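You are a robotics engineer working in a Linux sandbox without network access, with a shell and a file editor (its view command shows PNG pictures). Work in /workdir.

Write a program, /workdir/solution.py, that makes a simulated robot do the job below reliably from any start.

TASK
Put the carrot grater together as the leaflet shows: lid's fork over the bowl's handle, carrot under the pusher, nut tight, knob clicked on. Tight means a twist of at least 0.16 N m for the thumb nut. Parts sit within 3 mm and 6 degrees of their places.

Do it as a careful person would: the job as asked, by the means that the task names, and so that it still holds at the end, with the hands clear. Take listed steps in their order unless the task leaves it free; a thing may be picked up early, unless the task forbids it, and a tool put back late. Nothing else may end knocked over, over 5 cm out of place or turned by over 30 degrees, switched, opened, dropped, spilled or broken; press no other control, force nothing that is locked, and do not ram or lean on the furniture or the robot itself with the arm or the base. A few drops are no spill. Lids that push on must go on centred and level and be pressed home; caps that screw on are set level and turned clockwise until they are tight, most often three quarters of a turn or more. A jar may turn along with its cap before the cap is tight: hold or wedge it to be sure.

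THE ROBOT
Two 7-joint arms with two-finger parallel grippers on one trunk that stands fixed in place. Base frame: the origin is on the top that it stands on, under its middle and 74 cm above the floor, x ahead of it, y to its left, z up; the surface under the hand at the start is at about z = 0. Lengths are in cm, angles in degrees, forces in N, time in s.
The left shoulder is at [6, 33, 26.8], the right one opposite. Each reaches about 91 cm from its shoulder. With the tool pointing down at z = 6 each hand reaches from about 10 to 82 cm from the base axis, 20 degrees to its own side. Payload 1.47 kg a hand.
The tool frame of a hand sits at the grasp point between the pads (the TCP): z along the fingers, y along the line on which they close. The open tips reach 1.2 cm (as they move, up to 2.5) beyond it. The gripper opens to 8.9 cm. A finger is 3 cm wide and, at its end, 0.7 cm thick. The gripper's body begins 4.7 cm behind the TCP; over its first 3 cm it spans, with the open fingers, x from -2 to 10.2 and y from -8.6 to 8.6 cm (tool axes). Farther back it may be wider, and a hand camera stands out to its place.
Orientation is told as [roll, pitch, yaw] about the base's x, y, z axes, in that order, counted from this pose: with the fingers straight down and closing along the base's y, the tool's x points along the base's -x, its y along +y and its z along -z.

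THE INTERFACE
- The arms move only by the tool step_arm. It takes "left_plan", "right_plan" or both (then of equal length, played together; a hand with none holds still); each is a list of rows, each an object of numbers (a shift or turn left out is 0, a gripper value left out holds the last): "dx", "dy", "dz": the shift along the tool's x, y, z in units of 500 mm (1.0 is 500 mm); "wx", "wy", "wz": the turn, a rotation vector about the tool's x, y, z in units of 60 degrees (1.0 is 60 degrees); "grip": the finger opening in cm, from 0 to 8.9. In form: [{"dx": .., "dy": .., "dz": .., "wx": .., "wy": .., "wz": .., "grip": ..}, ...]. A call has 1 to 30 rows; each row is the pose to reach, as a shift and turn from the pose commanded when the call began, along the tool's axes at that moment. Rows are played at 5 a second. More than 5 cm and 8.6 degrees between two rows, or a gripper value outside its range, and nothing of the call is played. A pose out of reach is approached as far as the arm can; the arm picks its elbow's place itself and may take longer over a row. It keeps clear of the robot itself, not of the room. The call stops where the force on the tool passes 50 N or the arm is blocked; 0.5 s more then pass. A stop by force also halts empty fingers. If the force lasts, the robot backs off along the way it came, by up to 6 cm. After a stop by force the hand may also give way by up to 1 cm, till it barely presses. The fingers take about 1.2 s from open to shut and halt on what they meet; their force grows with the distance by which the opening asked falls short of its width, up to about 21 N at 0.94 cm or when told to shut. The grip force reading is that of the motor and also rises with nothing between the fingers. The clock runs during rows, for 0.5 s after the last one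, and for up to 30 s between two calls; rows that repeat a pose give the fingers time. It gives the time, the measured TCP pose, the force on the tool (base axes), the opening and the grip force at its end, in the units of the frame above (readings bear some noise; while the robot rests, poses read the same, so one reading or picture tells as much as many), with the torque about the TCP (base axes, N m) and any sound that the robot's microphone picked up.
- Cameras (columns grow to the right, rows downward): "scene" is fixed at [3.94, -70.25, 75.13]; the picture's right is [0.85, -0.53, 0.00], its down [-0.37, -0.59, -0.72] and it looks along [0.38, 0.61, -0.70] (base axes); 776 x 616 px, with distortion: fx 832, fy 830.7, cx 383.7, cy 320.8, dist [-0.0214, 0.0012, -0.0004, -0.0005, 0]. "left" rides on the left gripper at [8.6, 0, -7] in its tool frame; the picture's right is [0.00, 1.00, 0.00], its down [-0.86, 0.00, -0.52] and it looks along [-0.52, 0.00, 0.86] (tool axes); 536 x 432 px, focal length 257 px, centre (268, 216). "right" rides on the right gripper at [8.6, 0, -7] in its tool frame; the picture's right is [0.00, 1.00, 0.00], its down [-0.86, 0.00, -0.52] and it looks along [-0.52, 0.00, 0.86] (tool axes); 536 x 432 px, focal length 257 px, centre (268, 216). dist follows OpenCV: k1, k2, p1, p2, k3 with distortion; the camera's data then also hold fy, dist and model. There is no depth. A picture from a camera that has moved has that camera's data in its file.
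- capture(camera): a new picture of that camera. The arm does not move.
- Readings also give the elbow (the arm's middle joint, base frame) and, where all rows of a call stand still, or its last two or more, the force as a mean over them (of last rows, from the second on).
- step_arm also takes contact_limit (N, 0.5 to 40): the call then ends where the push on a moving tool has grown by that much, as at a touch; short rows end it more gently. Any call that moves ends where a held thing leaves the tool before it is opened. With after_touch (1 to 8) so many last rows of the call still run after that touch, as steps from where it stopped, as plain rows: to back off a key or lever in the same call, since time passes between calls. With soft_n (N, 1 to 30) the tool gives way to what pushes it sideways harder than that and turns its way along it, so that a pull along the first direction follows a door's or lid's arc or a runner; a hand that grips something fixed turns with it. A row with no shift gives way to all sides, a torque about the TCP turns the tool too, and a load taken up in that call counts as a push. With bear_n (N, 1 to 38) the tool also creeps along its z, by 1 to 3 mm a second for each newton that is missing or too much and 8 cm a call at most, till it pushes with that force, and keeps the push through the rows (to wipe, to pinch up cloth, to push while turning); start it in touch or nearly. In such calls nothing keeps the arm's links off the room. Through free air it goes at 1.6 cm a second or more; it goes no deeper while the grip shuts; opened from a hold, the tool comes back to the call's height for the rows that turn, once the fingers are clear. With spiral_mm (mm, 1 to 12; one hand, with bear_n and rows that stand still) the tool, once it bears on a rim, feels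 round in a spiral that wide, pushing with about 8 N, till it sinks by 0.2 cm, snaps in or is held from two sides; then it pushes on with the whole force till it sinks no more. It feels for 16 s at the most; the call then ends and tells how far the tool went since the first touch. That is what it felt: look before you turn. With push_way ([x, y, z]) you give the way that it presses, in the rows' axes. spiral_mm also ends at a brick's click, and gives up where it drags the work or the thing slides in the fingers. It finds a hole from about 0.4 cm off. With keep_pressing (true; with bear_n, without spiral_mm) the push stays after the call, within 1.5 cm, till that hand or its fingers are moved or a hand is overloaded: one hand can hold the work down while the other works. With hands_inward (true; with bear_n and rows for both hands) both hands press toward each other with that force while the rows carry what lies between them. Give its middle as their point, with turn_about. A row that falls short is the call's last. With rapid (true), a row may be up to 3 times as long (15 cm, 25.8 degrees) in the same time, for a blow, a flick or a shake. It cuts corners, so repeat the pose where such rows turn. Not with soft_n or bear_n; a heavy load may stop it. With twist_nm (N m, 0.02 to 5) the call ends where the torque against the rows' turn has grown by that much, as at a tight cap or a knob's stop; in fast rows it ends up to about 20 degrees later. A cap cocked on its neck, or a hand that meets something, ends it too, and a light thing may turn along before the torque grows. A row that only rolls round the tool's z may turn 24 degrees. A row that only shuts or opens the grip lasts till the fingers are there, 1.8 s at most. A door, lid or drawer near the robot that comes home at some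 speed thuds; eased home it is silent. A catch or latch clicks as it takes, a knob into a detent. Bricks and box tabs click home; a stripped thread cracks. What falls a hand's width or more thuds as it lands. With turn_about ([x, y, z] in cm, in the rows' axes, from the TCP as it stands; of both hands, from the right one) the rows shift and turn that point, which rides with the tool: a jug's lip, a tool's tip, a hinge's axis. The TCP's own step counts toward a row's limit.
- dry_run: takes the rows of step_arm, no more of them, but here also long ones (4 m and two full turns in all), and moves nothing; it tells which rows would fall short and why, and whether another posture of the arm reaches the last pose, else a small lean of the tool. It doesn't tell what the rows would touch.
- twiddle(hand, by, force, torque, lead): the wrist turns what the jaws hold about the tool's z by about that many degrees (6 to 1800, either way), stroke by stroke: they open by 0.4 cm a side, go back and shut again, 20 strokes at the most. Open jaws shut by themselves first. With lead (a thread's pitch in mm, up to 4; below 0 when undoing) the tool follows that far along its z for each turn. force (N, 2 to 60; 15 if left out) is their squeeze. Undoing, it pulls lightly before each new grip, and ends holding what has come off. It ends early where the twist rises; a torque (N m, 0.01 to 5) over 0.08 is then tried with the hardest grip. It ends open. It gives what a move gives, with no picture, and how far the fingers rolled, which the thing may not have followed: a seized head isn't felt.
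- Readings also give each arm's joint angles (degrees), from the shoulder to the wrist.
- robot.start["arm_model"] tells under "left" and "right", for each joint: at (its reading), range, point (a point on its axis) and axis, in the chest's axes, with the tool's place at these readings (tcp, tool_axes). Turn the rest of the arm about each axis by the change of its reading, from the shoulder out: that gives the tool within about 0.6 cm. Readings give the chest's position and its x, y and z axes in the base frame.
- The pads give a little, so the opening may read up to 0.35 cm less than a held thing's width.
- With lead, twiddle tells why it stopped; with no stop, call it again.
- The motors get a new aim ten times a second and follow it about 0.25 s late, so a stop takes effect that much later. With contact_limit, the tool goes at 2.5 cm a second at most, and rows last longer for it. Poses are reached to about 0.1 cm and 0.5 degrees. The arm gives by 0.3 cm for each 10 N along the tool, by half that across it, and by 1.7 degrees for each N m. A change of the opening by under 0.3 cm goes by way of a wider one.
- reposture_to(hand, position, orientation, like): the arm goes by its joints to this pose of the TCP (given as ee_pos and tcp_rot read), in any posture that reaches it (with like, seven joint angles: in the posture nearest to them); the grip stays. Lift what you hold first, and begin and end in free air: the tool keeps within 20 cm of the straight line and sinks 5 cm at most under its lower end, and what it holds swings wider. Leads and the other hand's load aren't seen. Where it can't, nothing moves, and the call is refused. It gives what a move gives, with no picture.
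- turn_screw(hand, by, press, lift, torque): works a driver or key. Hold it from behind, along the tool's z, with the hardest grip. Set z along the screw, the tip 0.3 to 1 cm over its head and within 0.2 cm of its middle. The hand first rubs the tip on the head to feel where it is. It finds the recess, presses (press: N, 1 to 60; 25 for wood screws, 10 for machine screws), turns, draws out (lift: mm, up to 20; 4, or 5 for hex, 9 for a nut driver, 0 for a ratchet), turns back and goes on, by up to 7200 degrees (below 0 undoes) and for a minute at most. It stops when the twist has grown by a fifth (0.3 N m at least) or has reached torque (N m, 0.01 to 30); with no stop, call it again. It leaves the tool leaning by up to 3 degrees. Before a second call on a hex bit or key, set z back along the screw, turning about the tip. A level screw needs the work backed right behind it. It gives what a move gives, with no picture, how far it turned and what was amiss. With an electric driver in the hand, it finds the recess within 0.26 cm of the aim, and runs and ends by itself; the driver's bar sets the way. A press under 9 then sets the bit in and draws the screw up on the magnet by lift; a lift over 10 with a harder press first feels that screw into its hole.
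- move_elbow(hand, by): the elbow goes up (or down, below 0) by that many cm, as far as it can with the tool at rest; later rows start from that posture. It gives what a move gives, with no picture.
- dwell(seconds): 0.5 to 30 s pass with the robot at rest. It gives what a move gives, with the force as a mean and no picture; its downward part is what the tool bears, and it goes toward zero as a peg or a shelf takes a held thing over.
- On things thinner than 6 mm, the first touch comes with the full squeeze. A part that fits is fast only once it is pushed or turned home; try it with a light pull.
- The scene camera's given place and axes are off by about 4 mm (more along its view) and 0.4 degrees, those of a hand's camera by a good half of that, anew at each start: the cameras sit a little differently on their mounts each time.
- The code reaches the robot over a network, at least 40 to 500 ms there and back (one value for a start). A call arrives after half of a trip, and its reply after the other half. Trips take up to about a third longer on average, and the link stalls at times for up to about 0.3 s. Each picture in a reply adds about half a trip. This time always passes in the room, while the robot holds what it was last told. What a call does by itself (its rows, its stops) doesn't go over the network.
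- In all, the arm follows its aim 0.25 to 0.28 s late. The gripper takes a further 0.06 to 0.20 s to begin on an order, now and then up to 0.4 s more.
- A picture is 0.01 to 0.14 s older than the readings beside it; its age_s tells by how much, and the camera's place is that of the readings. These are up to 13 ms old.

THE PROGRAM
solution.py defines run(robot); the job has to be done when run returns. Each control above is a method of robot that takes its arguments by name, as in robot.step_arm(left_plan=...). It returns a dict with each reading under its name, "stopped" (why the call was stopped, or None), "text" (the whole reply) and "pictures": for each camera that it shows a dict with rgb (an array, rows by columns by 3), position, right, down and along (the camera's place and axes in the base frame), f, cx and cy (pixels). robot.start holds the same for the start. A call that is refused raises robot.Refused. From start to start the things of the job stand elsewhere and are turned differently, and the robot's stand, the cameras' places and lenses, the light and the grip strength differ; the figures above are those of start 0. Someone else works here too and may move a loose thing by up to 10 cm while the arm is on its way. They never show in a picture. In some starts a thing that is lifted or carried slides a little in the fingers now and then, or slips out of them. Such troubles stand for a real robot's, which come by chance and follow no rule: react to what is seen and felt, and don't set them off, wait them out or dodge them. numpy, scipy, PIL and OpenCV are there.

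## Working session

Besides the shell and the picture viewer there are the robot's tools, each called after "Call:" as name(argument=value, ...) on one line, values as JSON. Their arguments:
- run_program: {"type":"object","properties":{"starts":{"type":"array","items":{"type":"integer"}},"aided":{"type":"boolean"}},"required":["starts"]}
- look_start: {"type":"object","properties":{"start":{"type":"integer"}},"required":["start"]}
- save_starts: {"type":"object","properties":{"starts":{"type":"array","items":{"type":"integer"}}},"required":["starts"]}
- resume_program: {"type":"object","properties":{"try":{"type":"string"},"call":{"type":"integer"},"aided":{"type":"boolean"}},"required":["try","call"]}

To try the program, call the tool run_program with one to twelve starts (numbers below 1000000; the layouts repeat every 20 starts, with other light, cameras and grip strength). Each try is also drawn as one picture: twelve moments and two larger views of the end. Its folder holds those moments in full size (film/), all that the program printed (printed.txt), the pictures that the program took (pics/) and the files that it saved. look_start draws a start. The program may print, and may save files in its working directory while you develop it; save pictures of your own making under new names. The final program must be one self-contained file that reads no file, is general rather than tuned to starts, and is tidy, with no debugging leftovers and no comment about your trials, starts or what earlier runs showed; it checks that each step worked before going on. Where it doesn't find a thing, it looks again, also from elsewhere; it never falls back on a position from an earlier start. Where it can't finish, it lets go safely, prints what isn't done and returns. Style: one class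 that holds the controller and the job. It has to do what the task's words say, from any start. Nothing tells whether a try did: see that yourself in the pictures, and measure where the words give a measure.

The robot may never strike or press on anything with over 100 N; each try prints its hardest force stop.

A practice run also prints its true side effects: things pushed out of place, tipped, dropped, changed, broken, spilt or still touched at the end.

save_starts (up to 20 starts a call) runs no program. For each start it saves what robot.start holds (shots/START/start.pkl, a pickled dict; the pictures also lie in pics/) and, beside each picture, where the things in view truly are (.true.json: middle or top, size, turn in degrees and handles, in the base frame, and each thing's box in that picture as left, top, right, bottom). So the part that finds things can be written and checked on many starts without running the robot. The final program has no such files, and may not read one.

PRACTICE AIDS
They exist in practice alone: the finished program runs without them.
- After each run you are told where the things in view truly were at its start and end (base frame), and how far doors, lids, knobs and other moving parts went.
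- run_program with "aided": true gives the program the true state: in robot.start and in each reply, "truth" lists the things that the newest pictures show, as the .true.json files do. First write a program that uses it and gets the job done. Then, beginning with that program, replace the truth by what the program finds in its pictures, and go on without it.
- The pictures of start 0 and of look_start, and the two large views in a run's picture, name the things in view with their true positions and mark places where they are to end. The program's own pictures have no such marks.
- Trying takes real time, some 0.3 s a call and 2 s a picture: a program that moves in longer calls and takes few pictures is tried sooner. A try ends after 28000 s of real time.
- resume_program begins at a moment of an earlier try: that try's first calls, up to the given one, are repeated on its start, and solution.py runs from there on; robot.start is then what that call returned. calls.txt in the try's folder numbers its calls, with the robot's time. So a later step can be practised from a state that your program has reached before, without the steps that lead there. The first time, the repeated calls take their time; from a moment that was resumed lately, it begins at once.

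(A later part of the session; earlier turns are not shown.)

```bash
cd /workdir && ls && ls src dev && wc src/*.py && cat src/a_geometry.py src/b_models.py
```

```text
__pycache__
dev
pics
runs
shots
solution.py
src
start0
dev:
M0.pkl
all.py
base.py
build.py
e1.py
e10.py
e2.py
e3.py
e4.py
e5.py
e6.py
e7.py
e8.py
e9.py
g1.py
g2.py
held.py
k1.py
kin.py
layouts.py
lg
lib.py
mkresume.py
models.py
mont.py
ortho.py
over0.png
over1.png
overview.py
slide.py
sub.py
t1.png
t2.png
t_log.py
t_state.py
t_survey.py
t_w.py
v1.py
v2.py
v3.py
v4.py
v5.py
v6.py
v7.py
zoom.py

src:
a_geometry.py
b_models.py
c_vision.py
d_planning.py
e_grasps.py
f_job.py
  230  1233  9380 src/a_geometry.py
  146  1083  8031 src/b_models.py
  323  2284 17338 src/c_vision.py
  125   855  6063 src/d_planning.py
   87   615  4778 src/e_grasps.py
  668  3648 33885 src/f_job.py
 1579  9718 79475 total
"""Assembles the carrot grater with two arms and their hand cameras.

Every part has a small solid model. The models are fitted to the edges in the pictures, keep the
hands clear of things, and give the grasps. Lengths are in cm, angles in degrees, forces in N.
"""
from contextlib import suppress
from functools import cache, partial
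from heapq import merge
from itertools import chain, islice, product, takewhile, tee
from types import SimpleNamespace as Record

import cv2
import numpy as np
from scipy.spatial.transform import Rotation

NOTHING, WHITE, STEEL, BLACK, ORANGE, GREEN, CLEAR, FINGER, WOOD, TABLE = range(10)
UP = np.array([0., 0., 1.])


# ---------------------------------------------------------------- poses (4 x 4 matrices)

def pose(place=(0, 0, 0), turn=(0, 0, 0)):
    """The pose at `place`, turned by the rotation vector `turn`."""
    result = np.eye(4)
    result[:3, :3] = Rotation.from_rotvec(turn, degrees=True).as_matrix()
    result[:3, 3] = place
    return result


def spin(angle):
    return pose(turn=(0, 0, angle))


def inverse(frame):
    return np.linalg.inv(frame)


def apply(frame, points):
    return np.asarray(points) @ frame[:3, :3].T + frame[:3, 3]


def nudged(frame, shift=(0, 0, 0), turn=(0, 0, 0)):
    """The pose shifted, and turned about its own origin, along the outer axes."""
    result = pose(turn=turn) @ frame
    result[:3, 3] = frame[:3, 3] + shift
    return result


def change(start, end):
    """The shift and turn (six numbers) that nudge `start` to `end`."""
    turn = Rotation.from_matrix(end[:3, :3] @ start[:3, :3].T).as_rotvec(degrees=True)
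    return np.r_[end[:3, 3] - start[:3, 3], turn]


def length(vector):
    return np.linalg.norm(vector, axis=-1)


def apart(start, end):
    """The distance between two poses; ten degrees count as a centimetre."""
    return length(change(start, end) * (1, 1, 1, .1, .1, .1))


def wrapped(angle, period=360):
    return (angle + period / 2) % period - period / 2


def bearing(vector):
    return np.degrees(np.arctan2(vector[..., 1], vector[..., 0]))


def lean(frame):
    """The angle between the z axis of a pose and the vertical."""
    return np.degrees(np.arccos(np.clip(frame[2, 2], -1, 1)))


def yaw(frame):
    """How far a pose is turned about the vertical."""
    return np.degrees(np.arctan2(frame[..., 1, 0] - frame[..., 0, 1], frame[..., 0, 0] + frame[..., 1, 1]))


def upright(frame):
    return pose(frame[:3, 3], (0, 0, yaw(frame)))


def raised(frame, height):
    return pose(height * UP) @ frame


def about(point, turn):
    """The motion that turns things about a point."""
    return pose(point, turn) @ pose(np.negative(point))


def attitude(heading, tilt=0):
    """A hand that points down, its camera toward `heading`, leaning to that side by `tilt`."""
    return spin(heading) @ pose(turn=(0, tilt, 0)) @ pose(turn=(180, 0, 0))


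# ---------------------------------------------------------------- solids
# A solid lists its edges as samples (point, step along the edge, the normals of both faces).
# `hit` tells how far rays go till they meet it, `distance` how far points are from it.

def edge_line(start, end, normal, other):
    count = int(np.clip(length(end - start) / .2, 2, 40))
    step = (end - start) / count
    return [(start + step * (i + .5), step, normal, other) for i in range(count)]


def outside(*gaps):
    """The signed distance to a body, from the gaps to it along axes at right angles."""
    gaps = np.stack(gaps, axis=-1)
    return length(np.maximum(gaps, 0)) + np.minimum(gaps.max(axis=-1), 0)


def lathe(colour, profile, x=0.):
    """A solid of revolution about the upright through (x, 0); (r, z) runs anticlockwise."""
    first = np.array(profile, float)
    run = np.roll(first, -1, axis=0) - first
    normals = run[:, ::-1] * (1, -1) / length(run)[:, None]
    centre = np.array([x, 0, 0])
    rise = np.where(run[:, 1] == 0, 1e-3 * run[:, 0], run[:, 1])
    slope = run[:, 0] / rise
    (inner, low), (outer, high) = first.min(axis=0), first.max(axis=0)

    def swept(pair, angle):
        return np.array([pair[0] * np.cos(angle), pair[0] * np.sin(angle), pair[1]])

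    edges = []
    for i, corner in enumerate(first):
        count = int(np.clip(corner[0] * 30, 20, 110)) if corner[0] else 0
        for angle in np.linspace(0, 2 * np.pi, count, endpoint=False):
            step = swept((2 * np.pi * corner[0] / count, 0), angle + np.pi / 2)
            edges.append((centre + swept(corner, angle), step,
                          swept(normals[i - 1], angle), swept(normals[i], angle)))

    def contour(eye):
        eye, lines = eye - centre, []
        for corner, side, normal in zip(first, run, normals):
            if normal[0] > .3:
                cosine = (normal @ corner - normal[1] * eye[2]) / (normal[0] * length(eye[:2]) + 1e-9)
                for sign in (-1, 1) if abs(cosine) < .97 else ():
                    angle = np.arctan2(eye[1], eye[0]) + sign * np.arccos(cosine)
                    lines += edge_line(centre + swept(corner, angle), centre + swept(corner + side, angle),
                                       swept(normal, angle - .1), swept(normal, angle + .1))
        return lines

    def hit(eye, rays):
        eye = eye - centre
        radius, widening = first[:, 0] + slope * (eye[2] - first[:, 1]), slope * rays[:, 2:]
        a = (rays[:, :2] ** 2).sum(axis=1)[:, None] - widening ** 2
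        b = (rays[:, :2] @ eye[:2])[:, None] - radius * widening
        root = np.sqrt(b ** 2 - a * (eye[:2] @ eye[:2] - radius ** 2))
        reach = np.stack([(root - b) / a, (-root - b) / a])
        share = (eye[2] + reach * rays[:, 2:] - first[:, 1]) / rise
        return np.where((reach > 0) & (share >= 0) & (share <= 1), reach, np.inf).min(axis=(0, 2))

    def distance(points):
        radius, z = np.hypot(points[..., 0] - x, points[..., 1]), points[..., 2]
        return outside(np.maximum(radius - outer, inner - radius if inner else -np.inf),
                       np.maximum(low - z, z - high))

    return Record(colour=colour, edges=edges, contour=contour, hit=hit, distance=distance)


def rod(colour, radius, low, high, bore=0., x=0.):
    return lathe(colour, [(bore, low), (radius, low), (radius, high), (bore, high)], x)


def prism(colour, corners, low, high):
    """An upright prism on anticlockwise corners."""
    first = np.array(corners, float)
    run = np.roll(first, -1, axis=0) - first
    normals = np.c_[run[:, 1], -run[:, 0], np.zeros(len(run))] / length(run)[:, None]
    edges = []
    for i, (corner, side) in enumerate(zip(first, run)):
        edges += edge_line(np.r_[corner, high], np.r_[corner + side, high], normals[i], UP)
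        if high > low:
            edges += edge_line(np.r_[corner, low], np.r_[corner + side, low], normals[i], -UP)
            edges += edge_line(np.r_[corner, low], np.r_[corner, high], normals[i - 1], normals[i])

    def hit(eye, rays):
        start, facing = first - eye[:2], rays[:, :2] @ normals[:, :2].T
        reach = (start * normals[:, :2]).sum(axis=1) / facing
        share = (rays[:, :2] @ run.T * reach - (start * run).sum(axis=1)) / (run ** 2).sum(axis=1)
        crossed = (share >= 0) & (share < 1)
        z = eye[2] + reach * rays[:, 2:]
        nearest = np.where(crossed & (reach > 0) & (z >= low) & (z <= high), reach, np.inf).min(axis=1)
        face = (np.clip(eye[2], low, high) - eye[2]) / rays[:, 2]
        on_face = (face > 0) & ((crossed & (reach > face[:, None])).sum(axis=1) % 2 == 1)
        return np.where(on_face, np.minimum(face, nearest), nearest)

    def distance(points):
        beyond = points[:, :2] @ normals[:, :2].T - (first * normals[:, :2]).sum(axis=1)
        return outside(beyond.max(axis=1), np.maximum(low - points[:, 2], points[:, 2] - high))

    return Record(colour=colour, edges=edges, contour=lambda eye: [], hit=hit, distance=distance)


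def block(colour, xs, ys, zs):
    return prism(colour, [(xs[0], ys[0]), (xs[1], ys[0]), (xs[1], ys[1]), (xs[0], ys[1])], *zs)


def square(colour, half, low, high):
    return block(colour, (-half, half), (-half, half), (low, high))


def shape(*solids, marks=()):
    """A rigid thing. `marks` are seen by their edges but hide nothing (holes, clear plastic)."""
    drawn = solids + tuple(marks)
    edges = np.array([edge for solid in drawn for edge in solid.edges])
    colours = np.concatenate([[solid.colour] * len(solid.edges) for solid in drawn])
    middle = (edges[:, 0].min(axis=0) + edges[:, 0].max(axis=0)) / 2
    return Record(solids=solids, drawn=drawn, edges=edges, colours=colours, middle=middle,
                  radius=length(edges[:, 0] - middle).max())


def cast(scene, eye, rays):
    """How far each ray goes in a scene of (shape, pose) pairs, and the colour that it meets."""
    depth, colour = np.full(len(rays), np.inf), np.full(len(rays), NOTHING)
    for form, place in scene:
        origin, local = apply(inverse(place), eye), rays @ place[:3, :3]
        near = np.flatnonzero(length(np.cross(local, form.middle - origin)) < form.radius + .1)
        for solid in form.solids if len(near) else ():
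            with np.errstate(all='ignore'):
                reach = solid.hit(origin, local[near])
            first = reach < depth[near]
            depth[near[first]], colour[near[first]] = reach[first], solid.colour
    return depth, colour


# ---------------------------------------------------------------- the grater
# A part's z axis runs up from its foot. The bowl's handle, the lid's fork and the crank's arm
# point along x. `seat` is the part's place in the frame of the bowl.

def part(form, sign, period, leans=(0,), pinches=(), seat=(0, 0, 0), key=None, catches=()):
    """A part, and how it is found, held and put in.

    sign: a round patch (colour, place, radius) that gives it away in a picture.
    period: it looks the same every so many degrees; 0 if it is round.
    leans: the angles at which it can rest.
    pinches: where it can be held. It is put in by the first.
    key: the part and the period that it has to be lined up with.
    catches: the heights over the seat where it can catch, and the part that it must meet there.
    """
    return Record(form=form, sign=sign, period=period, leans=leans, pinches=pinches, seat=pose(seat), key=key,
                  catches=catches)


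def waist(width, low, high, tips, x=0.):
    """An upright cylinder for the pads, which may end at one of the heights `tips`."""
    return Record(width=width, low=low, high=high, tips=tips, x=x)


LOBES = [radius * spin(45 * i + angle)[:2, 0]
         for i in range(8) for radius, angle in ((1.28, -7), (1.28, 7), (1.15, 22.5))]
CHUTE_X, PIN_X = -4.615, 5.84

PARTS = {
    'bowl': part(
        shape(rod(WHITE, 8.013, .63, 6.6, 7.634), rod(WHITE, 7.68, .63, 1.1), rod(STEEL, .472, 1.1, 4.01),
              block(GREEN, (8, 10.79), (-.844, .844), (5.135, 6.5))),
        sign=(STEEL, (0, 0, 5.5), 7.5), period=360),
    'spindle': part(
        shape(rod(WHITE, 1.12, 0, 3.75), rod(WHITE, 1.8, 3.75, 3.97), square(WHITE, .58, 3.97, 5.2),
              rod(WHITE, .57, 5.2, 12.83), square(STEEL, .398, 12.83, 14.05), rod(STEEL, .255, 14.05, 15.38)),
        sign=(WHITE, (0, 0, 3.3), 1.5), period=90, leans=(0, 97.7),
        pinches=(waist(1.16, 5.6, 12.8, (9.2, 7.5)), waist(2.24, 0, 3.75, (.3, -.7))),
        seat=(0, 0, .8), catches=((3.21, 'bowl'),)),
    'disc': part(
        shape(rod(STEEL, 6.97, 0, .31), rod(ORANGE, 1.495, .31, 1.52), marks=[square(ORANGE, .624, 1.52, 1.52)]),
        sign=(ORANGE, (0, 0, .9), 1.5), period=90, pinches=(waist(3, .31, 1.52, (.5,)),),
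        seat=(0, 0, 4.8), key=('spindle', 90),
        catches=((11.38, 'spindle'), (10.05, 'spindle'), (8.83, 'spindle'), (1.2, 'bowl'))),
    'lid': part(
        shape(rod(GREEN, 1.95, 1.61, 5.45, 1.62, CHUTE_X), rod(GREEN, 1.195, 1.61, 2.82, .665),
              block(GREEN, (8.14, 9.63), (-1.485, 1.485), (1.29, 1.62)),
              block(GREEN, (8.45, 9.63), (1.1, 1.485), (.07, 1.29)),
              block(GREEN, (8.45, 9.63), (-1.485, -1.1), (.07, 1.29)), rod(CLEAR, 8.23, 1.2, 1.61)),
        sign=(GREEN, (CHUTE_X, 0, 3.5), 1.9), period=360, pinches=(waist(3.74, 1.61, 5.45, (1.95,), CHUTE_X),),
        seat=(0, 0, 5.4), key=('bowl', 360),
        catches=((10.8, 'spindle'), (9.58, 'spindle'), (8.25, 'spindle'), (7.03, 'spindle'), (1.1, 'bowl'))),
    'carrot': part(
        shape(lathe(ORANGE, [(0, 0), (1.24, 0), (1.4, 3.8), (0, 3.8)])),
        sign=(ORANGE, (0, 0, 1.9), 1.4), period=0, leans=(0, 87.6), pinches=(waist(2.78, 0, 3.8, (2.2, 1.5)),),
        seat=(CHUTE_X, 0, 5.11), catches=((5.74, 'lid'),)),
    'pusher': part(
        shape(rod(WHITE, 1.5, .12, 3.18), lathe(WHITE, [(0, 3.18), (1.9, 3.18), (1.85, 4.35), (0, 4.35)])),
        sign=(WHITE, (0, 0, 2.5), 1.7), period=0, leans=(0, 82.8), pinches=(waist(3.8, 3.18, 4.35, (2.6, 2.2)),),
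        seat=(CHUTE_X, 0, 8.91), catches=((1.82, 'lid'),)),
    'crank': part(
        shape(rod(ORANGE, 1.185, 0, 1.49), block(ORANGE, (.9, 6.66), (-.67, .67), (.16, 1.085)),
              rod(STEEL, .335, 1.085, 2.57, x=PIN_X), marks=[square(ORANGE, .427, 1.49, 1.49)]),
        sign=(ORANGE, (0, 0, .8), 1.2), period=360,
        pinches=(waist(2.38, 0, 1.49, (.25,)), waist(.67, 1.085, 2.57, (1.3,), PIN_X)),
        seat=(0, 0, 13.6), key=('spindle', 90), catches=((2.58, 'spindle'), (1.25, 'spindle'))),
    'nut': part(
        shape(prism(BLACK, LOBES, 0, 1.4), marks=[rod(BLACK, .32, 1.39, 1.4)]),
        sign=(BLACK, (0, 0, .7), 1.2), period=45, pinches=(waist(2.48, 0, 1.4, (.25,)),),
        seat=(0, 0, 15.6), catches=((.58, 'spindle'),)),
    'knob': part(
        shape(lathe(GREEN, [(0, 0), (1.075, 0), (1.075, 1.8), (1.18, 2.48), (.84, 3.04), (0, 3.04)])),
        sign=(GREEN, (0, 0, 1.7), 1.15), period=0, leans=(0, 87.5), pinches=(waist(2.34, 1.2, 2.7, (.8, .4)),),
        seat=(PIN_X, 0, 14.7), catches=((1.47, 'crank'),)),
}

# How far built-in parts can shift and turn between two looks.
PLAY = {'bowl': (.05, .05, .003, .001, .001, .3), 'spindle': (.01, .01, .003, .7, .7, 5),
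        'lid': (.05, .05, .05, .2, .2, .5), 'crank': (.03, .03, .03, 1, 1, 3)}


# ---------------------------------------------------------------- the robot and the room

BASES = {'left': np.array([6., 33, 0]), 'right': np.array([6., -33, 0])}
CAMERA = pose((8.6, 0, -7)) @ pose(turn=(0, -31.15, 0)) @ spin(90)
WIDE = 8.9


def fingertip(opening):
    """How far the fingers reach beyond the TCP."""
    return np.sqrt(5.5 ** 2 - (opening / 2 - .8) ** 2) - 3


def fingers(opening):
    """The fingers as the hand's camera sees them."""
    end, blocks = fingertip(opening), []
    for side in (-1, 1):
        for wide, thick, ahead, behind in ((1.55, .8, .05, 3.9), (1.4, 1.5, -.9, 9), (1.4, 4.5, -4.8, 9)):
            ys = sorted((side * opening / 2, side * (opening / 2 + thick)))
            blocks.append(block(FINGER, (-wide, wide), ys, (end - behind, end + ahead)))
    return shape(*blocks)


def beads(start, end, radius):
    """Balls (x, y, z, radius) along a line."""
    count = int(np.ceil(length(np.subtract(end, start)) / radius / 1.2)) + 1
    return np.c_[np.linspace(start, end, count), np.full(count, radius)]


def hand_balls(opening, slack=0.):
    """Balls that fill the hand and the wrist, in the frame of the tool. They swell by `slack` for each cm."""
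    end, half = fingertip(opening), opening / 2
    finger = [beads((x, half + .35, end - .35), (x, half + .35, end - 1.2), .35) for x in np.linspace(-1.2, 1.2, 5)]
    finger += [beads((x, half + .7, end - 1.7), (x, half + .7, end - 5), .7) for x in (-.85, 0, .85)]
    finger += [beads((0, half + 1.4, end - 5), (0, half + 4, end - 8), 1.4),
               beads((0, half + 4, end - 8), (0, 4, -7.5), 1.5),
               beads((.6, 3, -7.3), (.3, 2.5, -11), 3), beads((0, 1.7, -12), (0, 1.3, -16), 4.2)]
    finger = np.concatenate(finger)
    balls = np.concatenate([
        finger, finger * (1, -1, 1, 1), beads((.6, 0, -7.3), (.3, 0, -11), 3),
        beads((-4.2, 0, -10), (-4.2, 0, -11), 2.8), beads((9.3, 0, -8.6), (9.3, 0, -8.6), 2.8),
        beads((8, 0, -9.7), (3.7, 0, -12.5), 1.6), beads((0, 0, -18), (0, 0, -27), 5.2)])
    balls[:, 3] += slack * np.minimum(end - balls[:, 2], 12)
    return balls


def load_balls(form, place):
    """Balls that fill a part down to its foot."""
    points = form.edges[:, 0]
    points = np.concatenate([points] + [points * (share, share, 0) for share in np.linspace(.1, 1, 8)])
    points = np.unique(np.round(points), axis=0)
    return np.c_[apply(place, points), np.full(len(points), .5)]


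POST = shape(rod(NOTHING, 6, 0, 100))
ARM_FOOT = shape(rod(NOTHING, 6.4, 0, 1.5), rod(NOTHING, 5, 1.5, 16), rod(NOTHING, 7, 16, 30))
FIXTURES = [(POST, pose())] + [(ARM_FOOT, pose(base)) for base in BASES.values()]

# These share the bowl's axes. The board's frame lies under the bowl, the leaflet's on its lower edge.
TOP = shape(block(TABLE, (-59, 59), (-45, 35), (-4, -1)))
BOARD = shape(block(WOOD, (-31, 31), (-18, 14), (-1, 0)))
PEG = shape(block(WOOD, (-27, -26), (8.5, 9.5), (0, 2.8)))
WALL = shape(block(NOTHING, (-90, 90), (35, 40), (-1, 120)), block(NOTHING, (-90, 90), (7, 35), (64, 120)))
LEAFLET = shape(block(WHITE, (-21, 21), (0, 30), (0, 0)))
LEAFLET_BULK = shape(block(NOTHING, (-21, 21), (0, 30), (-12, -.05)))
LEAFLET_PLACE = pose((0, 15.9, -.4), (60, 0, 0))
```

```bash
cd /workdir && cat src/c_vision.py
```

```text
# ---------------------------------------------------------------- colours

def hues(rgb):
    """Redness, blueness and lightness, as logarithms."""
    red, green, blue = np.moveaxis(np.log(np.maximum(rgb, 0) + 6), -1, 0)
    return np.stack([red - green, blue - green, (red + green + blue) / 3], axis=-1)


def table_tint(views):
    """The hues of the table top as one camera shows them, found by way of the board's wood."""
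    samples = np.concatenate([hues(view.rgb[::4, ::4]).reshape(-1, 3) for view in views])
    tint = np.array([.23, -.38, 0])
    for step, radius in (((0, 0), .16), ((0, 0), .1), ((-.3, .29), .06), ((0, 0), .04)):
        near = length(samples[:, :2] - tint[:2] - step) < radius
        if near.any():
            tint = np.median(samples[near], axis=0)
    return tint


def likeness(rgb, tint):
    """How well each pixel suits each of the colours, from 0 to 1."""
    def over(value, softness):
        return np.clip(.5 + value / softness, 0, 1)

    red, blue, light = np.moveaxis(hues(rgb) - tint, -1, 0)
    orange = over(np.maximum(red - .44, .845 * red + .535 * blue - .22), .08)
    green = over(-red - .3 * blue - .08, .08)
    table = over(.055 - np.hypot(red, blue), .04)
    wood = over(red - blue - .47, .08) * (1 - orange) * (1 - green)
    grey = 1 - np.maximum.reduce([orange, green, table, wood])
    dark = np.maximum(grey * over(-.05 - light, .5), over(-1.2 - light, .3) * (1 - orange) * (1 - green))
    pale = grey * over(light + .85, .2)
    return np.stack([np.ones_like(grey), pale, grey, dark, orange, green, grey, dark, wood, table])


# ---------------------------------------------------------------- fitting models to pictures
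# A view holds the picture (`rgb`), the camera (`eye`, `focal`, `centre`), the pose of its hand
# (`tool`) and the other things that stood around then (`scene`).

def altered(view, **changes):
    return Record(**{**vars(view), **changes})


def tinted(view, tint):
    """The view with its colours sorted out."""
    return altered(view, tint=tint, suits=np.float16(likeness(cv2.GaussianBlur(view.rgb, (0, 0), .7), tint)))


def project(view, points):
    local = apply(inverse(view.eye), points)
    return view.focal * local[..., :2] / np.maximum(local[..., 2:], .1) + view.centre, local


def sight(view, pixels):
    rays = np.c_[(pixels - view.centre) / view.focal, np.ones(len(pixels))] @ view.eye[:3, :3].T
    return rays / length(rays)[:, None]


def in_picture(view, pixels, margin):
    """The lowest rows don't count: they can show the camera's housing."""
    return ((pixels > margin) & (pixels < np.multiply(view.rgb.shape[1::-1], (1, .93)) - margin)).all(axis=-1)


def outline(view, form, place):
    """The edges of a thing that a view should show: where, and between which colours."""
    eye = apply(inverse(place), view.eye[:3, 3])
    edges = np.concatenate([form.edges] + [np.reshape(s.contour(eye), (-1, 4, 3)) for s in form.drawn])
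    facing = np.einsum('nij,nj->ni', edges[:, 2:], eye - edges[:, 0]) > 0
    crease = facing.all(axis=1) & ((edges[:, 2] * edges[:, 3]).sum(axis=1) < .85)
    lifted = edges[:, 0] + .012 * (edges[:, 2:] * facing[..., None]).sum(axis=1)
    pixels = project(view, apply(place, edges[:, 0]))[0]
    steps = project(view, apply(place, edges[:, 0] + edges[:, 1] * .1))[0] * 10 - pixels * 10
    keep = (crease | (facing[:, 0] != facing[:, 1])) & in_picture(view, pixels, 4)
    points, pixels, steps = edges[keep, 0], pixels[keep], steps[keep]
    normals = steps[:, ::-1] * (1, -1) / (length(steps)[:, None] + 1e-9)
    direct = apply(place, lifted[keep]) - view.eye[:3, 3]
    rays = np.r_[direct / length(direct)[:, None],
                 sight(view, pixels - 1.5 * normals), sight(view, pixels + 1.5 * normals)]
    depth, colours = (a.reshape(3, -1) for a in cast([(form, place)] + view.scene, view.eye[:3, 3], rays))
    shown = (depth[0] > length(direct) - .03) & ~(depth[1:] < length(direct) - 2.5).any(axis=0)
    return Record(points=points[shown], pixels=pixels[shown], normals=normals[shown],
                  weights=np.minimum(length(steps[shown]) / 2, 1.5), sides=colours[1:, shown].T)


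def find_edges(view, edges, reach):
    """The best few edges in the picture across each expected edge: their offsets and quality."""
    offsets = np.arange(-reach - 2.5, reach + 2.6, .5)
    across, along = edges.normals[:, None], edges.normals[:, None, ::-1] * (1, -1)
    strip = 0
    for aside in (-1.2, 0, 1.2):
        spots = (edges.pixels[:, None] + offsets[:, None] * across + aside * along).astype(np.float32)
        strip = strip + cv2.remap(view.rgb, spots, None, cv2.INTER_CUBIC, borderMode=cv2.BORDER_REPLICATE) / 3
    slope = length(strip[:, 3:-1] - strip[:, 1:-3] + (strip[:, 4:] - strip[:, :-4]) / 2) / 2
    before, here, after = slope[:, 2:-4], slope[:, 3:-3], slope[:, 4:-2]
    peak = (here > before) & (here >= after)
    found = offsets[5:-5] + .25 * (before - after) / np.minimum(before - 2 * here + after, -1e-6)
    quality = peak * here ** 2 / (here ** 2 + (3 + .025 * strip[:, 5:-5].mean(axis=2)) ** 2)
    suits, row = .3 + .7 * likeness(strip, view.tint), np.arange(len(strip))
    quality *= suits[edges.sides[:, 0], row, 1:-9] * suits[edges.sides[:, 1], row, 9:-1]
    best = np.argsort(-quality / (1 + (found / reach) ** 2), axis=1)[:, :4]
    return np.take_along_axis(found, best, 1), np.take_along_axis(quality, best, 1)


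def edge_equations(view, edges, found, place, blur):
    """Normal equations that pull a thing (first six unknowns) and the camera onto found edges."""
    points = apply(place, edges.points)
    pixels, local = project(view, points)
    misses = found[0] - ((pixels - edges.pixels) * edges.normals).sum(axis=1)[:, None]
    beliefs = found[1] * np.exp(-.5 * (misses / blur) ** 2)
    total = beliefs.sum(axis=1)
    miss, weights = (beliefs * misses).sum(axis=1) / (total + 1e-9), edges.weights * total / (total + .15)
    pull = np.c_[edges.normals, -(edges.normals * local[:, :2]).sum(axis=1) / local[:, 2]]
    pull *= view.focal / local[:, 2:]
    outer = pull @ view.eye[:3, :3].T
    slopes = np.c_[outer, np.radians(np.cross(points - place[:3, 3], outer)),
                   -pull, -np.radians(np.cross(local, pull))]
    weighted = slopes.T * weights / blur ** 2
    return weighted @ slopes, weighted @ miss, edges.weights @ beliefs.max(axis=1)


def fit(form, guess, views, spread, reach=6, pads=None, play=1e-6):
    """Moves a thing from `guess` onto the edges in the views.

    `spread` is the doubt in the guess along and about the outer axes, `play` that in the camera's
    mount, whose correction is `remount`. A held thing is placed in the frame of the hand, and its
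    spread refers to the frame `pads`. `support` is the share of the edges that the pictures bear out.
    """
    measure = np.eye(12)
    if pads is not None:
        measure[:3, :3] = measure[3:6, 3:6] = pads[:3, :3].T
        measure[:3, 3:6] = np.radians(np.cross(pads[:3, 3] - guess[:3, 3], pads[:3, :3].T))
    prior = measure.T @ np.diag(1 / np.square(np.r_[spread, [play] * 6])) @ measure
    place, remount = guess, pose()
    for reach in [reach] + [r for r in (6, 2.5) if r < reach]:
        traced = []
        for view in views:
            frame = pose() if pads is None else view.tool
            edges = outline(altered(view, eye=view.eye @ remount), form, frame @ place)
            if len(edges.points):
                traced.append((view, inverse(frame) @ view.eye, edges, find_edges(view, edges, reach)))
        for blur in np.geomspace(reach / 2, max(reach / 6, .7), 7):
            matrix, vector, borne = prior, prior @ np.r_[change(place, guess), change(remount, pose())], 0.
            for view, eye, edges, found in traced:
                terms = edge_equations(altered(view, eye=eye @ remount), edges, found, place, blur)
                matrix, vector, borne = matrix + terms[0], vector + terms[1], borne + terms[2]
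            steps = np.linalg.solve(matrix, vector).reshape(4, 3)
            place, remount = nudged(place, *steps[:2]), remount @ pose(*steps[2:])
    expected = sum(edges.weights.sum() for _, _, edges, _ in traced)
    return Record(pose=place, remount=remount, support=borne / (expected + 3), expected=expected)


def best(fits):
    return max(fits, key=lambda result: result.support)


def pad_frame(pinch, grip):
    """Where the pads touch a held part, with y from pad to pad and z along the part."""
    axis = apply(grip, [(pinch.x, 0, z) for z in np.linspace(pinch.low, pinch.high, 20)])
    middle = axis[length(axis - (fingertip(pinch.width) - 1) * UP).argmin()]
    return pose(middle, (0, np.degrees(np.arctan2(grip[0, 2], grip[2, 2])), 0))


def squeezed(pinch, grip):
    """A grip as the pads leave it: they centre the part and set it straight between them."""
    pads = pad_frame(pinch, grip)
    straighten = about(pads[:3, 3], np.degrees(np.cross(grip[:3, 2], pads[:3, 2])))
    return pose((0, -pads[1, 3], 0)) @ straighten @ grip


def fit_held(form, pinch, grip, views):
    """Fits a held part, which may have slid along the pads or swung about them."""
    pads, down = pad_frame(pinch, grip), CAMERA[:3, 1]
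    firm = fit(form, grip, views, (.02, .02, .02, .3, .3, .3), pads=pads)
    slides = [pose(), pose(.6 * down), pose(-.6 * down)] + [about(pads[:3, 3], (0, turn, 0)) for turn in (-8, 8)]
    loose = best(fit(form, slide @ grip, views, (.4, .03, .4, .7, 6, 4), 14, slide @ pads) for slide in slides)
    return loose if loose.support > 1.08 * firm.support else firm


# ---------------------------------------------------------------- finding things

def staged(view, scene):
    """The view with more things in it. A coarse grid holds their `depth` and their `known` colour."""
    row, column = np.mgrid[2:view.rgb.shape[0]:4, 2:view.rgb.shape[1]:4]
    met = cast(scene, view.eye[:3, 3], sight(view, np.c_[column.ravel(), row.ravel()]))
    depth, colour = (values.reshape(row.shape) for values in met)
    return altered(view, scene=view.scene + scene, depth=np.minimum(depth, view.depth),
                   known=np.where(depth < view.depth, colour, view.known))


def screened(view, colour):
    """The view with the `open` pixels: those where a thing of that colour would stand out."""
    alike = (colour,) if colour in (ORANGE, GREEN, BLACK) else (WHITE, STEEL, CLEAR)
    free = ~np.isin(view.known, (NOTHING, FINGER) + alike)
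    free = cv2.erode(np.uint8(free), np.ones((3, 3)))
    return altered(view, open=cv2.resize(free, view.rgb.shape[1::-1], interpolation=cv2.INTER_NEAREST) > 0)


def match(kind, places, views):
    """For each pose: how well a part covers its own colours in the views, and stands out from them."""
    form, every = kind.form, len(kind.form.edges) // 150 + 1
    inner = (form.edges[:, 0] - .15 * form.edges[:, 2:].sum(axis=1))[::every]
    points = places[:, None, :3, 3] + inner @ places[:, :3, :3].transpose(0, 2, 1)
    around = np.array([spin(angle)[:2, 0] for angle in range(0, 360, 15)])
    colours = np.r_[form.colours[::every], [kind.sign[0]] * len(around)]
    weights = np.bincount(form.colours[::every])[form.colours[::every]] ** -.7
    weights = np.r_[weights / weights.sum(), [-.6 / len(around)] * len(around)]
    total, count = 0., .3
    for view in views:
        pixels = project(view, points)[0]
        halo = np.take_along_axis(pixels, (pixels @ around.T).argmax(axis=1)[..., None], 1) + 5 * around
        pixels = np.concatenate([pixels, halo], axis=1)
        inside = in_picture(view, pixels, 1)
        column, row = np.moveaxis(np.int32(pixels + .5) * inside[..., None], -1, 0)
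        inside &= view.open[row, column]
        total = total + (view.suits[colours, row, column] * inside) @ weights
        count = count + inside @ np.maximum(weights, 0)
    return total / count


def patches(view, colour, radius):
    """Rays through round patches of a colour, about `radius` wide, and the height of the ground."""
    mask = np.uint8((view.suits[colour] > .5) & view.open)
    _, labels, stats, _ = cv2.connectedComponentsWithStats(1 - mask, connectivity=4)
    mask[stats[labels, cv2.CC_STAT_AREA] < 60 * radius ** 2] = 1
    width = cv2.GaussianBlur(cv2.distanceTransform(mask, cv2.DIST_L2, 5), (0, 0), 1)
    row, column = np.nonzero((width == cv2.dilate(width, np.ones((9, 9)))) & (width > 2))
    rays, reach = sight(view, np.c_[column, row]), view.depth[row // 4, column // 4]
    size = width[row, column] * reach / view.focal / radius
    good = (size > .45) & (size < 1.9) & (rays[:, 2] < -.3)
    rays, centres = rays[good], sight(view, np.c_[column, row][good] // 4 * 4 + 2)
    return zip(rays, view.eye[2, 3] + reach[good] * centres[:, 2])


def guesses(kind, views):
    """Likely poses of a part, the best first."""
    colour, spot, radius = kind.sign
    rests = [np.array([spin(turn) @ pose(turn=(0, tip, 0)) for turn in range(0, 360 if tip else kind.period or 1, 10)])
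             for tip in kind.leans]
    found = []
    for view in views:
        for ray, ground in patches(view, colour, radius):
            for rest in rests:
                height = ground + apply(rest[0], spot)[2] - apply(rest[0], kind.form.edges[:, 0])[:, 2].min(initial=0)
                places = rest.copy()
                places[:, :3, 3] = view.eye[:3, 3] + ray * (height - view.eye[2, 3]) / ray[2] - rest[:, :3, :3] @ spot
                scores = match(kind, places, views)
                found.append((scores.max(), places[scores.argmax()]))
    kept = []
    for score, place in sorted(found, key=lambda pair: -pair[0]):
        if score > .2 and all(length(place[:3, 3] - other[:3, 3]) > 1 or abs(lean(place) - lean(other)) > 20
                              for other in kept):
            kept.append(place)
    return kept


def best_views(form, place, views, count):
    """The views that show most of a thing."""
    def shown(view):
        pixels, local = project(view, apply(place, form.edges[::5, 0]))
        inside = in_picture(view, pixels, 4)
        column, row = np.int32(pixels[inside]).T // 4
        return ((view.depth[row, column] > length(local[inside]) - 3) / length(local[inside])).sum()

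    return sorted(views, key=shown)[-count:]


def twins(kind, place, views):
    """The poses of a part that are easily taken for `place`."""
    if 45 < lean(place) < 135:
        return [place, about(apply(place, kind.form.middle), (0, 0, 180)) @ place]
    if kind.period == 360:
        turned = np.array([place @ spin(angle) for angle in range(0, 360, 5)])
        return [place, turned[match(kind, turned, views).argmax()]]
    return [place @ spin(angle) for angle in np.arange(0, kind.period or 1, 23)]


def ground_under(kind, place, scene):
    """The heights of what is under a part, counted from the part's lowest point."""
    middle, points = apply(place, kind.form.middle), apply(place, kind.form.edges[::7, 0])
    rays = (points - middle) * (.5, .5, 0) - 20 * UP
    depth = cast(scene, middle + 20 * UP, rays / length(rays)[:, None])[0]
    heights = middle[2] + 20 - 20 * depth / length(rays)
    return np.where(heights < middle[2] + 1, heights, -1).clip(-1) - min(points[:, 2].min(), place[2, 3])


def grounded(kind, place, view):
    """A part moved along the line of sight till it rests on what is under it."""
    way = apply(place, kind.form.middle) - view.eye[:3, 3]
    return nudged(place, way * ground_under(kind, place, view.scene[1:]).max().clip(-1.5, 1.5) / min(way[2], -3))


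def levelled(kind, place):
    """A part tipped about its middle into the nearest of the angles at which it can rest."""
    axis = np.cross(UP, place[:3, 2])
    rest = min(kind.leans, key=lambda angle: abs(angle - lean(place)))
    return about(apply(place, kind.form.middle), axis * (rest - lean(place)) / (length(axis) + 1e-9)) @ place


def settle(kind, guess, views):
    """Fits a part near a guess. It rests squarely on something unless it clearly looks tipped."""
    def turned(place, spread):
        return best(fit(kind.form, twin, views, spread) for twin in twins(kind, place, views))

    views = [screened(view, kind.sign[0]) for view in views]
    first = fit(kind.form, guess, views, (.7, .7, .2, .01, .01, 5), 10).pose
    result = turned(grounded(kind, levelled(kind, first), views[-1]), (.3, .3, .02, .01, .01, 8))
    tipped = best(fit(kind.form, place, views, (.3, .3, .3, 4, 4, 5)) for place in (result.pose, first))
    sunk = ground_under(kind, tipped.pose, views[-1].scene[1:]).min() > .25
    if tipped.support > 1.12 * result.support and not sunk:
        result = turned(tipped.pose, (.2, .2, .2, 2, 2, 8))
    return altered(result, score=result.support + .5 * match(kind, result.pose[None], views)[0])


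def find(kind, views):
    """The best fit of a part anywhere in the views, or None."""
    views, trials = [screened(view, kind.sign[0]) for view in views], []
    for guess in guesses(kind, views)[:6]:
        near = best_views(kind.form, guess, views, 3)
        result = fit(kind.form, guess, near, (.7, .7, .3, .01, .01, 5), 9)
        trials.append((result.support + .5 * match(kind, result.pose[None], near)[0], result.pose, near))
    fits = [settle(kind, place, near) for _, place, near in sorted(trials, key=lambda trial: trial[0])[-2:]]
    return max(fits, key=lambda result: result.score, default=None)
```

```bash
cd /workdir && cat src/d_planning.py src/e_grasps.py
```

```text
# ---------------------------------------------------------------- routes

def polar(hand, tool):
    """A tool pose as its arm sees it: radius, azimuth, height, the wrist's roll and two leans."""
    heading, offset = yaw(tool @ attitude(0)), tool[:3, 3] - BASES[hand]
    return np.r_[length(offset[:2]), bearing(offset), offset[2], wrapped(heading - bearing(offset)),
                 change(pose(), spin(-heading) @ tool @ attitude(0))[3:5]]


def from_polar(hand, values):
    radius, azimuth, height, roll, *leans = values
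    return (pose(BASES[hand], (0, 0, azimuth)) @ pose((radius, 0, height), (0, 0, roll))
            @ pose(turn=(*leans, 0)) @ attitude(0))


def swing(hand, start, end, step):
    """Poses round the arm's foot from `start` to `end`, about `step` apart, that begin and end gently."""
    first = polar(hand, start)
    way = polar(hand, end) - first
    distance = length([way[0], way[2], np.radians(way[1]) * max(first[0], first[0] + way[0])])
    turn = abs(way[1] + way[3]) + length(way[4:])
    shares = np.linspace(0, 1, int(max(distance / step, turn / (2.2 + step))) + 2)[1:]
    return [from_polar(hand, first + way * share ** 2 * (3 - 2 * share)) for share in shares]


def line(start, end, step):
    """Poses along the straight way from `start` to `end`, at most `step` apart."""
    way = change(start, end)
    count = int(max(length(way[:3]) / step, length(way[3:]) / min(2.2 + 2 * step, 8))) + 1
    return [nudged(start, *(way * share).reshape(2, 3)) for share in np.linspace(0, 1, count + 1)[1:]]


def overhead(tool, level):
    """A pose taken up to a level, and on the way out of the shadow of the arms' shoulders."""
    rise = max(level - tool[2, 3], 0)
    away = min(((tool[:3, 3] - base) * (1, 1, 0) for base in BASES.values()), key=length)
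    return nudged(tool, rise * UP + away / length(away) * np.clip(19 - length(away), 0, rise))


def arch(hand, start, end, level, step):
    """Poses that go up to a level, across and down."""
    first, last = overhead(start, level), overhead(end, level)
    return line(start, first, step) + swing(hand, first, last, step) + line(last, end, step)


def nearest(poses, tool):
    """The pose on a way that a tool has got to."""
    index = min(range(len(poses)), key=lambda i: apart(poses[i], tool))
    around = poses[max(index - 1, 0):index + 2]
    return min((place for pair in zip(around, around[1:]) for place in [pair[0]] + line(*pair, .03)),
               key=lambda place: apart(place, tool))


def descent(start, end, catches):
    """Heights on the way down, close together near the catches and the end."""
    heights = [start]
    while heights[-1] > end:
        careful = any(-.35 < heights[-1] - catch < .75 for catch in (*catches, end + .1))
        heights.append(max(heights[-1] - (.09 if careful else .4), end))
    return heights


def rows(start, poses):
    """The poses as rows of step_arm."""
    steps = [change(pose(), inverse(start) @ place) / (50, 50, 50, 60, 60, 60) for place in poses]
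    return [dict(zip(('dx', 'dy', 'dz', 'wx', 'wy', 'wz'), step.tolist())) for step in steps]


def gap(centres, radii, scene):
    """The least distance between some balls and a scene, up to 5 cm."""
    least = 5.
    for form, place in scene:
        local = apply(inverse(place), centres)
        near = length(local - form.middle) < form.radius + radii + least
        for solid in form.solids if near.any() else ():
            least = min(least, (solid.distance(local[near]) - radii[near]).min())
    return least


def clearance(hand, tools, balls, scene):
    """The least distance between a scene and the balls of a hand, with its wrist, at some poses."""
    tools = np.reshape(tools, (-1, 4, 4))
    centres = tools[:, None, :3, 3] + balls[:, :3] @ tools[:, :3, :3].transpose(0, 2, 1)
    axis = tools[:, :3, 2]
    wrist = tools[:, :3, 3] - 27 * axis
    inward = BASES[hand] + 50 * UP - wrist
    inward -= axis * (inward * axis).sum(axis=1)[:, None]
    housing = wrist + 7.6 * inward / length(inward)[:, None]
    return gap(np.r_[centres.reshape(-1, 3), housing],
               np.r_[np.tile(balls[:, 3], len(tools)), np.full(len(tools), 5.5)], scene)


def route(hand, start, end, balls, scene, step, lowest):
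    """The lowest clear way between two poses. It is empty if there is none."""
    margin = min(1.5, clearance(hand, [start, end], balls, scene)) - .2
    for level in np.arange(max(min(start[2, 3], end[2, 3]), lowest), 50, 2.5):
        if clearance(hand, arch(hand, start, end, level, 1.5), balls, scene) > margin:
            return arch(hand, start, end, level, step)
    return []


def strain(hand, tools):
    """How awkward poses are for an arm: about 1 when they are hard, and endless out of reach."""
    def beyond(excess, scale):
        return (np.maximum(excess, 0) / scale) ** 2

    offset = tools[..., :3, 3] - BASES[hand]
    wrist = offset - 27 * (tools[..., :3, 2] + UP)
    near, far = length(wrist[..., :2]), length(wrist)
    slope = np.radians(np.interp(far, (30, 45, 70), (72, 62, 30))) - np.arctan2(wrist[..., 2], near)
    slope = np.minimum(slope, np.radians(70))
    forearm = wrist * (1, 1, 0) * (np.cos(slope) / near)[..., None] - np.sin(slope)[..., None] * UP
    forearm = np.einsum('...i,...ij->...j', forearm, tools[..., :3, :3])
    roll, bend = bearing(forearm), np.degrees(np.arccos(np.clip(forearm[..., 2], -1, 1)))
    crowding = length((tools[..., :3, 3] + BASES[hand] * (-1, 1, 0))[..., :2])
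    cost = ((roll / 150) ** 4 + beyond(30 - bend, 20) + beyond(bend - 100, 40) + beyond(27 - far, 8)
            + beyond(far - 45, 22) + beyond(32 - crowding, 12))
    wound = (abs(roll) > 165) | (abs(wrapped(yaw(tools @ attitude(0)) - bearing(offset))) > 160)
    return np.where(wound | (abs(bearing(offset)) > 110) | (far > 70) | (far < 18) | (near < 12), np.inf, cost)


def viewpoint(spot, distance, heading, tilt):
    """The tool pose whose camera looks straight at `spot`."""
    return pose(spot) @ attitude(heading, tilt) @ pose(-CAMERA[:3, 3] - distance * CAMERA[:3, 2])

# ---------------------------------------------------------------- grasps

# How much room a grasp leaves: off other things, between the open fingers, and for the rest of the hand.
CARE = (Record(margin=.7, spare=2.2, slack=.07, cost=0), Record(margin=.4, spare=2, slack=.025, cost=.2),
        Record(margin=.1, spare=1.2, slack=0, cost=.8))


def holds(pinch, lying):
    """Ways to hold a part with the camera toward its x axis: their cost, and the tool in its frame."""
    end, axis = fingertip(pinch.width), np.arange(pinch.low, pinch.high, .05)[:, None] * UP
    tilts = (35, 45, 55, 70, 90, 110, 125, 140) if lying else (0, 15, 30, 40, 50)
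    for tilt, tip in product(np.unique(np.outer(tilts, (-1, 1))), pinch.tips):
        for past in (.8, .4, 0, -.4) if lying else (min(abs(tilt) / 40, .75),):
            middle = (-past * np.sign(tilt), 0, tip + 1.5 * abs(np.sin(np.radians(tilt))))
            hold = pose(middle) @ attitude(0, tilt) @ pose(-end * UP)
            across, _, along = apply(inverse(hold), axis).T
            contact = .05 * ((abs(across) < 1.5) & (along < end - .1) & (along > end - 3.5)).sum()
            if contact > .5:
                yield .4 / contact + .02 * pinch.tips.index(tip), hold


def tip_height(pinch, grip):
    """The height of the fingers' lowest corner over the foot of a held part."""
    end = fingertip(pinch.width)
    return apply(inverse(grip), [(-1.5, 0, end), (1.5, 0, end)])[:, 2].min()


def slant(tools):
    """The cost of a hand that leans, and more so if that puts its camera low."""
    tilt = np.degrees(np.arccos(np.clip(-tools[..., 2, 2], -1, 1)))
    return .3 * (tilt / 45) ** 2 + .2 * (tools[..., 2, 0] < -.1)


def grasps(form, pinch, start, goals, ground, others, reluctance, fits):
    """Grasps that take a part from `start` to one of the `goals`, the easiest first.

    The hand may come close to the `ground` but should keep off the `others`.
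    `reluctance(hand, tool)` adds to the cost of a grasp.
    `fits(hand, balls, grip, goal)` tells whether there is room for the hand at a goal.
    """
    lying, costs, options, done = lean(start) > 45, [], [], set()
    for cost, hold in holds(pinch, lying):
        upper_side = bearing(start[2, :2]) + 180 * (hold[0, 2] > 0)
        for turn, hand in product((upper_side,) if lying else range(0, 360, 15), BASES):
            grasp = pose((pinch.x, 0, 0), (0, 0, turn)) @ hold
            ends = np.array(goals) @ grasp
            total = cost + reluctance(hand, start @ grasp) + strain(hand, start @ grasp) + strain(hand, ends)
            costs.append([total + slant(ends) + care.cost for care in CARE])
            options.append((hand, grasp))
    costs, itself = np.array(costs), [(form, start)]
    hover = max(apply(start, form.edges[:, 0])[:, 2].max() / 2, 5)
    balls = [[hand_balls(pinch.width + spare, care.slack) for spare in (.5, 1, care.spare)] for care in CARE]

    @cache
    def room(option, level):
        (hand, grasp), (narrow, _, wide) = options[option], balls[level]
        tools = [raised(start @ grasp, height) for height in (0, 1, 2.5, hover)]
        return (clearance(hand, tools[0], narrow, ground + itself) > .1
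                and clearance(hand, tools, wide, others) > CARE[level].margin
                and clearance(hand, tools, wide, ground + itself) > .1)

    for index in np.argsort(costs, axis=None)[:np.isfinite(costs).sum()]:
        option, level, goal = np.unravel_index(index, costs.shape)
        hand, grasp = options[option]
        if option not in done and room(option, level) and fits(hand, balls[level][1], inverse(grasp), goals[goal]):
            done.add(option)
            yield Record(hand=hand, pinch=pinch, opening=pinch.width + CARE[level].spare, grip=inverse(grasp),
                         tool=start @ grasp, hover=raised(start @ grasp, hover), goal=goals[goal],
                         cost=costs[option, level, goal])


def free_places(kind, place, ground, others):
    """For each of the roomiest spots on the board and the table, the poses in which a part can lie there."""
    def crowding(spot):
        return length(spot - (38, 0, 0)) / 10 - gap(spot[None], np.array([kind.form.radius + 5]), others)

    middle = apply(place, kind.form.middle)
    for spot in sorted(np.array(list(product(range(22, 56, 3), range(-21, 22, 3), middle[2:]))), key=crowding):
        places = []
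        for turn in range(0, 360, 30):
            turned = pose(spot, (0, 0, turn)) @ pose(-middle) @ place
            heights, balls = ground_under(kind, turned, ground), load_balls(kind.form, turned)
            if np.ptp(heights) < .5 and gap(balls[:, :3], balls[:, 3], others) > 2:
                places.append(raised(turned, heights.max()))
        if places:
            yield places
```

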